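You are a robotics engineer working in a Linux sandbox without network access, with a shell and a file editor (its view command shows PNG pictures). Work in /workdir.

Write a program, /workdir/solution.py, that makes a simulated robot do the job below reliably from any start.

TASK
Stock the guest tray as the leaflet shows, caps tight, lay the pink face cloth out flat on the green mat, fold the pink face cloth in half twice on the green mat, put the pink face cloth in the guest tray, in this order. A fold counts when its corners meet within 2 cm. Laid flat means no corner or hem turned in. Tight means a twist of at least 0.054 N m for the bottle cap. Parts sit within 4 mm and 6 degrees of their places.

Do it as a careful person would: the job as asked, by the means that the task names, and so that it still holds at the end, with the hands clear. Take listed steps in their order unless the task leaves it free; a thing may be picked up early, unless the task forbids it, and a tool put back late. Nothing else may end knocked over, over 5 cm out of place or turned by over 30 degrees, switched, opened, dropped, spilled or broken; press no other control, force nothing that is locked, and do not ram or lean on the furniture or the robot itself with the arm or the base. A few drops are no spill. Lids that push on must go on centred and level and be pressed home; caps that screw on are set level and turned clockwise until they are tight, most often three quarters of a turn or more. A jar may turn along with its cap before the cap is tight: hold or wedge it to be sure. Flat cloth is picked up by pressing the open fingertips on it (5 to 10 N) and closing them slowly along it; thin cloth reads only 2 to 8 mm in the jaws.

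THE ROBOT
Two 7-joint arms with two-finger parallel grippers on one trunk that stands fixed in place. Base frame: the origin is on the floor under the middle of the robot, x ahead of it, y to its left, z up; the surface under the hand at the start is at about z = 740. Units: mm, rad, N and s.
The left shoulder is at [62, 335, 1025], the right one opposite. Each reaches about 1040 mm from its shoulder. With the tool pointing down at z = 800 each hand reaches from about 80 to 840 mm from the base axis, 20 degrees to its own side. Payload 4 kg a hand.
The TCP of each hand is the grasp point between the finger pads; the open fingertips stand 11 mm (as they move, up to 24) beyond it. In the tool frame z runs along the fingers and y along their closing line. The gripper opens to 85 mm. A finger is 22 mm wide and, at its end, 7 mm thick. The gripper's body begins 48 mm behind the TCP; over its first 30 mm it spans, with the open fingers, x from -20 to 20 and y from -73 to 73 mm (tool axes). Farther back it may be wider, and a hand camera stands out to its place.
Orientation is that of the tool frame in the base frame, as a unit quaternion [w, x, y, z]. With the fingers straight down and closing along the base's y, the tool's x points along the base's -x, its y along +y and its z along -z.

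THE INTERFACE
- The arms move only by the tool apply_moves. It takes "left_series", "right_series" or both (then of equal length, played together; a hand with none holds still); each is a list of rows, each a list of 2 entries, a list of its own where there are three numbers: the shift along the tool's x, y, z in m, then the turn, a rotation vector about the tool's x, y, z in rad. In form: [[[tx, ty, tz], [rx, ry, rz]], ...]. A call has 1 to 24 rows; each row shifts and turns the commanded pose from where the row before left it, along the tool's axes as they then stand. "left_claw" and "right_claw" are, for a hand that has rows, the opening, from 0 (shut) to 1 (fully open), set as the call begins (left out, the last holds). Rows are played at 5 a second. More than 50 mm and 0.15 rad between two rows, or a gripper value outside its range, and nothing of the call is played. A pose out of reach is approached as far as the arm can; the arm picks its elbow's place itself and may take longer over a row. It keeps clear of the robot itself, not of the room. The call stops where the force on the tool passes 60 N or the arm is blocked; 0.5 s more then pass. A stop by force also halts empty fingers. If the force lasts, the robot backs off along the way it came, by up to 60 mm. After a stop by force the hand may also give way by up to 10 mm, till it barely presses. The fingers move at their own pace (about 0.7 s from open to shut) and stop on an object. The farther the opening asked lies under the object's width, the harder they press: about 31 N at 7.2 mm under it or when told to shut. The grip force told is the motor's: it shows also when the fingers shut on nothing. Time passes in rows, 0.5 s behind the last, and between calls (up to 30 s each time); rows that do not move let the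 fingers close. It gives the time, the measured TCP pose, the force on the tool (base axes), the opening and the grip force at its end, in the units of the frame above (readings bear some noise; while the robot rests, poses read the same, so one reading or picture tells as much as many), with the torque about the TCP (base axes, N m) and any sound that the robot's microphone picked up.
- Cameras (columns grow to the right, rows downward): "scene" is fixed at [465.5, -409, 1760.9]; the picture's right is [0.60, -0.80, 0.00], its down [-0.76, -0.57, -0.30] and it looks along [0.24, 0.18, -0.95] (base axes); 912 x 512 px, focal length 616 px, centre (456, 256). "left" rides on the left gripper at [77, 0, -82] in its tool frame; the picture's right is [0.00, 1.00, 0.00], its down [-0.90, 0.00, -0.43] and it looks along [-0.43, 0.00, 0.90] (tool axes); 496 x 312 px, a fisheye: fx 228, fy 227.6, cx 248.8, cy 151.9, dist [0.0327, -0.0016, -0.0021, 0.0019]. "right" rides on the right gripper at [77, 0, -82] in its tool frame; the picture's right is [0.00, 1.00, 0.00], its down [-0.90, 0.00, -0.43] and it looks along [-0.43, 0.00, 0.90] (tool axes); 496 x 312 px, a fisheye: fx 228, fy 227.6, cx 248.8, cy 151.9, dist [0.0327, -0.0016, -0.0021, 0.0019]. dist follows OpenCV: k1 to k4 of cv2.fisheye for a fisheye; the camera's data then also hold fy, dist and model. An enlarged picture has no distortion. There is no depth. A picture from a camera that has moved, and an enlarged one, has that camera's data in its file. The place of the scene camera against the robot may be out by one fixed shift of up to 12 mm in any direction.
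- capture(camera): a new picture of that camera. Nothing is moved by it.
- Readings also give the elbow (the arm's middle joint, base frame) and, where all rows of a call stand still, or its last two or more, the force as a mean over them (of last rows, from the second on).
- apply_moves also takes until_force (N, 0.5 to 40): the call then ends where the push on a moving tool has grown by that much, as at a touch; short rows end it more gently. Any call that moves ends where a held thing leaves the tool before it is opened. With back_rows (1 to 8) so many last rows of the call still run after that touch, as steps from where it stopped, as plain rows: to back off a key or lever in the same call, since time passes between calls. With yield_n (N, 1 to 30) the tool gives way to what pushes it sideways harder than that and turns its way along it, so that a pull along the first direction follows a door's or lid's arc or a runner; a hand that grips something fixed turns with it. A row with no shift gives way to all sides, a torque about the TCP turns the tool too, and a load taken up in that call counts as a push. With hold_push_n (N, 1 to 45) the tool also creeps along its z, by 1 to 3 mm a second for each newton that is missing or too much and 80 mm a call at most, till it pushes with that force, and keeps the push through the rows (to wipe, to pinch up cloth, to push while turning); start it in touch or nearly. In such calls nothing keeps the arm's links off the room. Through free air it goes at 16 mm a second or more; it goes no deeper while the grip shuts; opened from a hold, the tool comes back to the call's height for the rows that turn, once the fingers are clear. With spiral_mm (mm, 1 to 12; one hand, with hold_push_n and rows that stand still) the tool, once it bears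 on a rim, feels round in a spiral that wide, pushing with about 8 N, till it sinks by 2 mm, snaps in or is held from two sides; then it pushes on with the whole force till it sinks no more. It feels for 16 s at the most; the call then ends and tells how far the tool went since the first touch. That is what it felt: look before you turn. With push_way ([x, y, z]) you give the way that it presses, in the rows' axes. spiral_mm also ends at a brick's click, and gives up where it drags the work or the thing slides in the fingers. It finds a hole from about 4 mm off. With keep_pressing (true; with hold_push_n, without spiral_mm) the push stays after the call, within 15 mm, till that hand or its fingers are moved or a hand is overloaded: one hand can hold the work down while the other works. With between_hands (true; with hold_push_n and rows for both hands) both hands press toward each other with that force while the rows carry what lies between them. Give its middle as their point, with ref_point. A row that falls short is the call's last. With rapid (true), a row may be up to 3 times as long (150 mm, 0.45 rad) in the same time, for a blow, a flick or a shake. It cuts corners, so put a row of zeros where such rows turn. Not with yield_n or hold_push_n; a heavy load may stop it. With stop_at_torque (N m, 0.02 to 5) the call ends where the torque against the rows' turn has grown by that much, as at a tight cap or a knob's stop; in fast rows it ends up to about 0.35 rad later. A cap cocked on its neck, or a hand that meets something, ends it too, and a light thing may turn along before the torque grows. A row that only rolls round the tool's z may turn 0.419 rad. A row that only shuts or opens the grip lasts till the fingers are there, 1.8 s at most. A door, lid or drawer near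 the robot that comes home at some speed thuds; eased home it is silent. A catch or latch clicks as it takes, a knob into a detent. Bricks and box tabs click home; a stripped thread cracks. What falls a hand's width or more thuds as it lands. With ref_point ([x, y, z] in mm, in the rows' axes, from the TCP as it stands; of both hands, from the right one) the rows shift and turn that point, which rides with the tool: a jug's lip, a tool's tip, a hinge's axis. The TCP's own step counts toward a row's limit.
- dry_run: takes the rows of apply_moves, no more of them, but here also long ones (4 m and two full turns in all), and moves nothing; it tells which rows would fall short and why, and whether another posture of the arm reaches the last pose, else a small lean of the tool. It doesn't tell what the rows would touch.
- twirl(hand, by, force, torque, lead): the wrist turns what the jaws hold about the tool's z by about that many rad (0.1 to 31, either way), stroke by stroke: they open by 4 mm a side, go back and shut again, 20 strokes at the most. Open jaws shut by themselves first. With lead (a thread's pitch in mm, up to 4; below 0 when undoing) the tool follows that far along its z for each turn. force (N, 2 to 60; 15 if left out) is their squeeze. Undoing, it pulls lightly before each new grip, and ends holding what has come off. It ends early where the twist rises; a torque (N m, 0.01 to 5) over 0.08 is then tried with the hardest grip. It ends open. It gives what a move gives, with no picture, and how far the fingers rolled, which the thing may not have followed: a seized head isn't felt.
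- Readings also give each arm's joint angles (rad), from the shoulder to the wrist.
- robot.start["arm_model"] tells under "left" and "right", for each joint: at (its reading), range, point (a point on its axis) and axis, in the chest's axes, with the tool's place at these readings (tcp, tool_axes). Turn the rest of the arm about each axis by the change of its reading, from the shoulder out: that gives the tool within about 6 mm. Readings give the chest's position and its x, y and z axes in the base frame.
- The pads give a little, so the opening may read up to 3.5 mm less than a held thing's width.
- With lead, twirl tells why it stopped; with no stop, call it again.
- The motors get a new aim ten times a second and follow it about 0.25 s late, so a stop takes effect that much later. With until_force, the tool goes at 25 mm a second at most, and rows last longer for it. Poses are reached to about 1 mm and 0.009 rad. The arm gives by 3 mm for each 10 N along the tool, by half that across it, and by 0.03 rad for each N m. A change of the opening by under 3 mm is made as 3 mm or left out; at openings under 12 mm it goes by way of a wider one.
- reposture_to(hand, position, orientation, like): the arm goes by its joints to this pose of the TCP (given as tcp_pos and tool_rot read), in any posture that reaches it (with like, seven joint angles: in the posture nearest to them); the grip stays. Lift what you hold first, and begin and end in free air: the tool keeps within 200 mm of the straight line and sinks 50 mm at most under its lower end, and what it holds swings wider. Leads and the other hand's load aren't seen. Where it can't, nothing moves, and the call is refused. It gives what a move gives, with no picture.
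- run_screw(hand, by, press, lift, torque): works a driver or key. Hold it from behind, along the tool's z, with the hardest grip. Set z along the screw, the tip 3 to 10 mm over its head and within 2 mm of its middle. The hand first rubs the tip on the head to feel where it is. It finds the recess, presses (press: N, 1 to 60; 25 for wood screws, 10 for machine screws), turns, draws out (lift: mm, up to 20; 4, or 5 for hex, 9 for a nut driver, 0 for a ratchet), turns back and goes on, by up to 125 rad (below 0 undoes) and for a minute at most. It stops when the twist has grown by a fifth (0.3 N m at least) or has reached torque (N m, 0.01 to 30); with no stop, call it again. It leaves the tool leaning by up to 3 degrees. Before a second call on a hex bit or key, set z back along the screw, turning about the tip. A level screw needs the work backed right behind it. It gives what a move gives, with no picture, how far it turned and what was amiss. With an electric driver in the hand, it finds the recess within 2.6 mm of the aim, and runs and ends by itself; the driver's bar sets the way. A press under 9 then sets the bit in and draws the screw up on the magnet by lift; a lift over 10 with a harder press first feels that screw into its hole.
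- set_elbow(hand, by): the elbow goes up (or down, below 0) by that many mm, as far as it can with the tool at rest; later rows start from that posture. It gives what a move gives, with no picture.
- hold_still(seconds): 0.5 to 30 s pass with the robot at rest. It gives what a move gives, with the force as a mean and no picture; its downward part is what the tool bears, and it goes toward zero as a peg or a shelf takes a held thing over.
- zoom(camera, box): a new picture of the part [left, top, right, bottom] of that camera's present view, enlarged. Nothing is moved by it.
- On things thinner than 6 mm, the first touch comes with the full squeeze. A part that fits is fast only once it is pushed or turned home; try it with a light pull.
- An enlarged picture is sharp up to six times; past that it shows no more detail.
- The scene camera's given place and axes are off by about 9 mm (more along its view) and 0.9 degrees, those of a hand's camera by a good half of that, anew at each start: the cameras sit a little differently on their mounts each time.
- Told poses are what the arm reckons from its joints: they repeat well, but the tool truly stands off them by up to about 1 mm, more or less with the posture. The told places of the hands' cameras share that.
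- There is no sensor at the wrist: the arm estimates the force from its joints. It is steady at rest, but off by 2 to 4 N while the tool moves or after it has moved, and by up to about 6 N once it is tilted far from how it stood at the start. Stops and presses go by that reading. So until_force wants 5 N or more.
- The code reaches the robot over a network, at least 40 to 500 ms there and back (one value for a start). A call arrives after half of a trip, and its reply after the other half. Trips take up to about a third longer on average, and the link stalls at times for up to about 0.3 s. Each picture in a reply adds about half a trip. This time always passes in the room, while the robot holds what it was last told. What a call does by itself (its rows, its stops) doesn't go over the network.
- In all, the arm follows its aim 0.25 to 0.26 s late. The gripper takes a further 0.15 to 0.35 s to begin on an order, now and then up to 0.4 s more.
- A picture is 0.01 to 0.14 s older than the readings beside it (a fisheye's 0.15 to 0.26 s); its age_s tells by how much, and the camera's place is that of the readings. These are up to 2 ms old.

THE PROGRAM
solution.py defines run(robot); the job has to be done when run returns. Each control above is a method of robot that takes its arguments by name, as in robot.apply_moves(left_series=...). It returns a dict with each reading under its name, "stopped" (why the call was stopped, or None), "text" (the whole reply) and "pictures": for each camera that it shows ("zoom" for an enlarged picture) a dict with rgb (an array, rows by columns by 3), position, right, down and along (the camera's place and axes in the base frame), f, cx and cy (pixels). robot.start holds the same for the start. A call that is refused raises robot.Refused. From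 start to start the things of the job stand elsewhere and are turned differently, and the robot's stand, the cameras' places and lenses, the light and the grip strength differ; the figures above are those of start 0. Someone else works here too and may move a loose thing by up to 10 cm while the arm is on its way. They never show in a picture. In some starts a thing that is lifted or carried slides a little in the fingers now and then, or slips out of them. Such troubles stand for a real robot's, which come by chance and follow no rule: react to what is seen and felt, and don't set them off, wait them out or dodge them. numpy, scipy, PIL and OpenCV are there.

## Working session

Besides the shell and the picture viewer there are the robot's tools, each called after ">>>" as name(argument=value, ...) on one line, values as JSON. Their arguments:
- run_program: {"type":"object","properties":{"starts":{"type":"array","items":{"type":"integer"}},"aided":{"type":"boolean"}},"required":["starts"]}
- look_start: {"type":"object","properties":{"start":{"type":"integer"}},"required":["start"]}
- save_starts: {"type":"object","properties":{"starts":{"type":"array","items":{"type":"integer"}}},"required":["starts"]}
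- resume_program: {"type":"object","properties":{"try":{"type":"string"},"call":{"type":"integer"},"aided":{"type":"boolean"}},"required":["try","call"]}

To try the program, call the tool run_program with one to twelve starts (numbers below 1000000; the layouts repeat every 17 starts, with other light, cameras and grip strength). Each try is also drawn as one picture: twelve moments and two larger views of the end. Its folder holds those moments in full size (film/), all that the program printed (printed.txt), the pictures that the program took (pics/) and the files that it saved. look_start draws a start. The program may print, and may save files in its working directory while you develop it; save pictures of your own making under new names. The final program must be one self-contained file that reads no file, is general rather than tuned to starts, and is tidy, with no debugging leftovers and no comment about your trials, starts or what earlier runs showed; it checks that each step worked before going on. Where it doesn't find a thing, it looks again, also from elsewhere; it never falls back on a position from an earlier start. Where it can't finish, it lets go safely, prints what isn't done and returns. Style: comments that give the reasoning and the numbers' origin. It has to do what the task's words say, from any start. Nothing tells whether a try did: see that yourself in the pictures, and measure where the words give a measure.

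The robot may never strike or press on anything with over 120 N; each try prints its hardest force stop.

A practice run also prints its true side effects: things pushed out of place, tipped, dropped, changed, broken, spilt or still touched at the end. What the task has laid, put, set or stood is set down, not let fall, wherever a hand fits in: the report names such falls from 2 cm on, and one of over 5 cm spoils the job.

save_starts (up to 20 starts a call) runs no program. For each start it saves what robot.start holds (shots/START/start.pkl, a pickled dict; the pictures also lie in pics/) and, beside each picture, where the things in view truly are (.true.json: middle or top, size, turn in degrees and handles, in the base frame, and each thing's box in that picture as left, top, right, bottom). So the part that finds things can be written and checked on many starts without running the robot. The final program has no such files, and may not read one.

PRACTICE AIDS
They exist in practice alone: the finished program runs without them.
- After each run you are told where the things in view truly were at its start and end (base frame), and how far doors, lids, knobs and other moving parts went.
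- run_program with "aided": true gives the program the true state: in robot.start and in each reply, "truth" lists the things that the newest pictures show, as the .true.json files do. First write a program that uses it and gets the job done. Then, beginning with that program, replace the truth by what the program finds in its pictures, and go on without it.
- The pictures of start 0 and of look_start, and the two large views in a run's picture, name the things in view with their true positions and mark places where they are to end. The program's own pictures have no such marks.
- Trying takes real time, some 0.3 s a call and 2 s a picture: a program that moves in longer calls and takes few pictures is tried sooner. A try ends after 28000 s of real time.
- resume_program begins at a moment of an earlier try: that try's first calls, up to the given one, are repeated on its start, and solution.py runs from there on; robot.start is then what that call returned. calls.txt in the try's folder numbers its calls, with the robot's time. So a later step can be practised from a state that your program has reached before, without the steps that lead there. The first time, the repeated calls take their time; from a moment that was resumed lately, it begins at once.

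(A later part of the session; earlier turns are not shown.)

View /tmp/a.png

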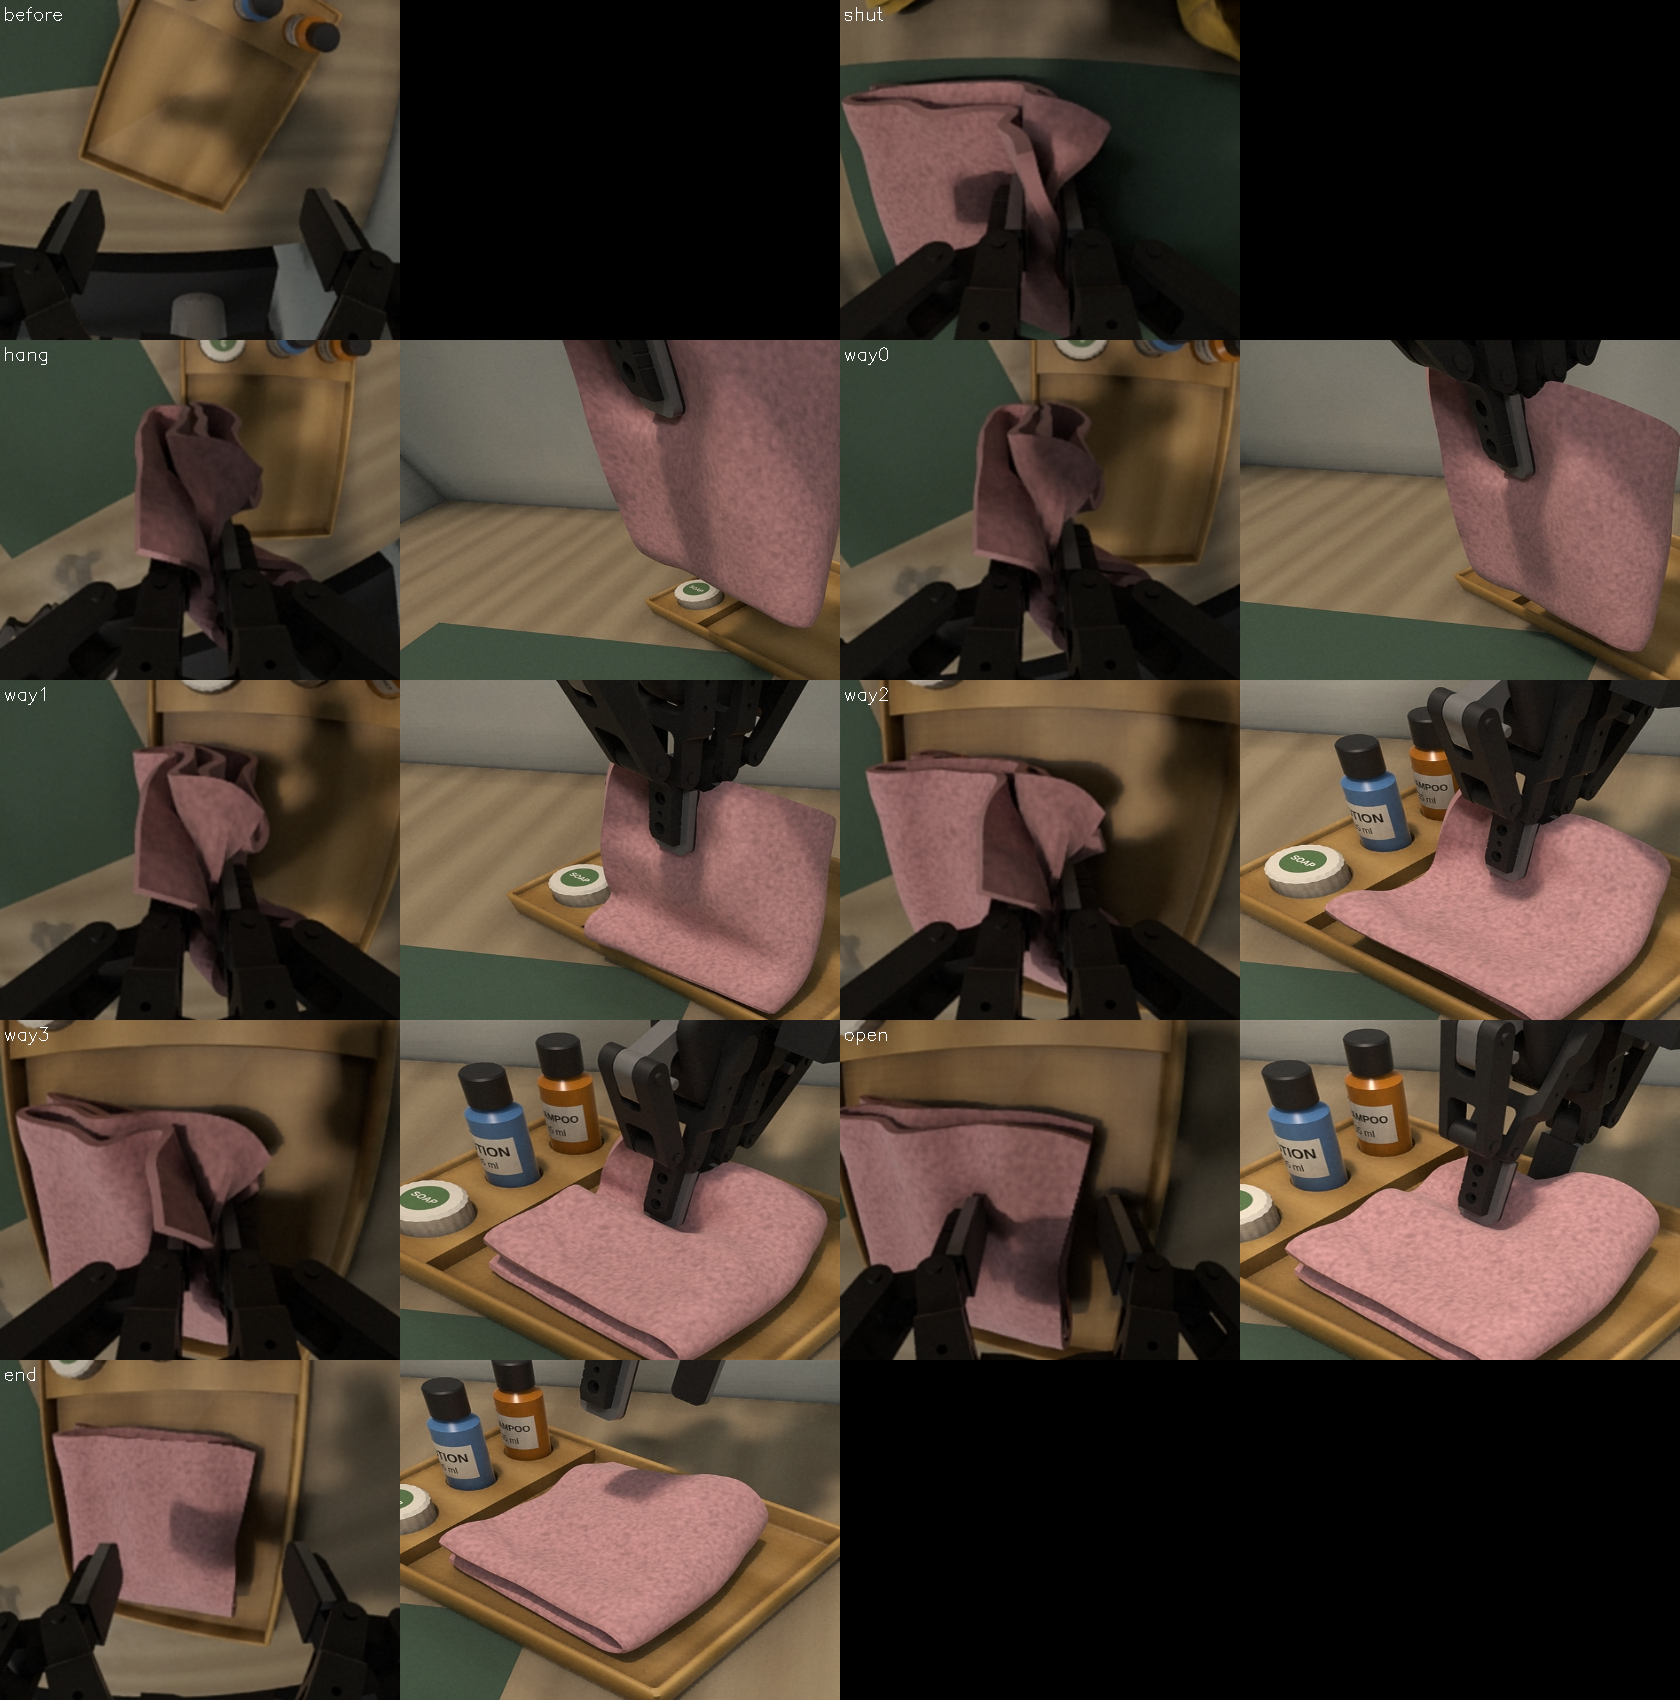

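```bash
cd /workdir && ls && ls dev && wc -l dev/m*.py && cat dev/final.sh dev/v.sh dev/x.sh dev/lay.sh
```

```text
dev
dev_bak1
dev_bak2
dev_bak3
dev_bak4
dev_bak5
pics
runs
shots
solution.py
start0
base0.py
cm.sh
cp.py
e1.py
e_cap.py
e_fold.py
e_lay.py
e_pat.py
e_snag.py
e_stock1.py
e_stow.py
e_stow2.py
final.sh
last.sh
lay.sh
lib.py
m1_motion.py
m2_vision.py
m2b_find.py
m2c_shape.py
m3_room.py
m4_stock.py
m5_cloth.py
m6_run.py
m9_dev.py
mont.py
off.py
ortho.py
sl.sh
sn.sh
st.py
states.py
stowcall.py
v.sh
x.sh
x_cloth.py
xl.sh
zm.sh
   295 dev/m1_motion.py
   180 dev/m2_vision.py
   238 dev/m2b_find.py
    97 dev/m2c_shape.py
   347 dev/m3_room.py
   471 dev/m4_stock.py
   422 dev/m5_cloth.py
    38 dev/m6_run.py
    99 dev/m9_dev.py
    15 dev/mont.py
  2202 total
#!/bin/bash
cd /workdir/dev; cat m1_motion.py m2_vision.py m2b_find.py m2c_shape.py m3_room.py m4_stock.py m5_cloth.py m6_run.py | grep -v '#DEV' > ../solution.py
python3 -c "exec(open('../solution.py').read())" && echo built; python3 -m pyflakes ../solution.py 2>/dev/null; wc ../solution.py
#!/bin/bash
cd /workdir/dev; (echo "VAR=$2"; cat $1) > e1.py; bash x.sh
cd /workdir/dev; cat m1_motion.py m2_vision.py m2b_find.py m2c_shape.py m3_room.py m4_stock.py m5_cloth.py m6_run.py m9_dev.py states.py e1.py > ../solution.py; python3 -c "exec(open(\"../solution.py\").read())" && echo built
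#!/bin/bash
cd /workdir; d=$(ls -d runs/* | tail -${1:-1}); for x in $d; do echo $x; grep -E "^X|lacks" $x/log.txt | cut -c1-200; cat $x/printed.txt; done
python3 - $d <<'PY'
import glob,cv2,numpy as np,sys
ims=[cv2.imread(f) for f in sorted(glob.glob(sys.argv[-1]+'/v*_snap.png'))]
W=max(i.shape[1] for i in ims); ims=[np.pad(i,((0,0),(0,W-i.shape[1]),(0,0))) for i in ims]; n=1700//W
while len(ims)%n: ims.append(np.zeros_like(ims[0]))
cv2.imwrite('/tmp/a.png',np.vstack([np.hstack(ims[i:i+n]) for i in range(0,len(ims),n)]))
PY
```

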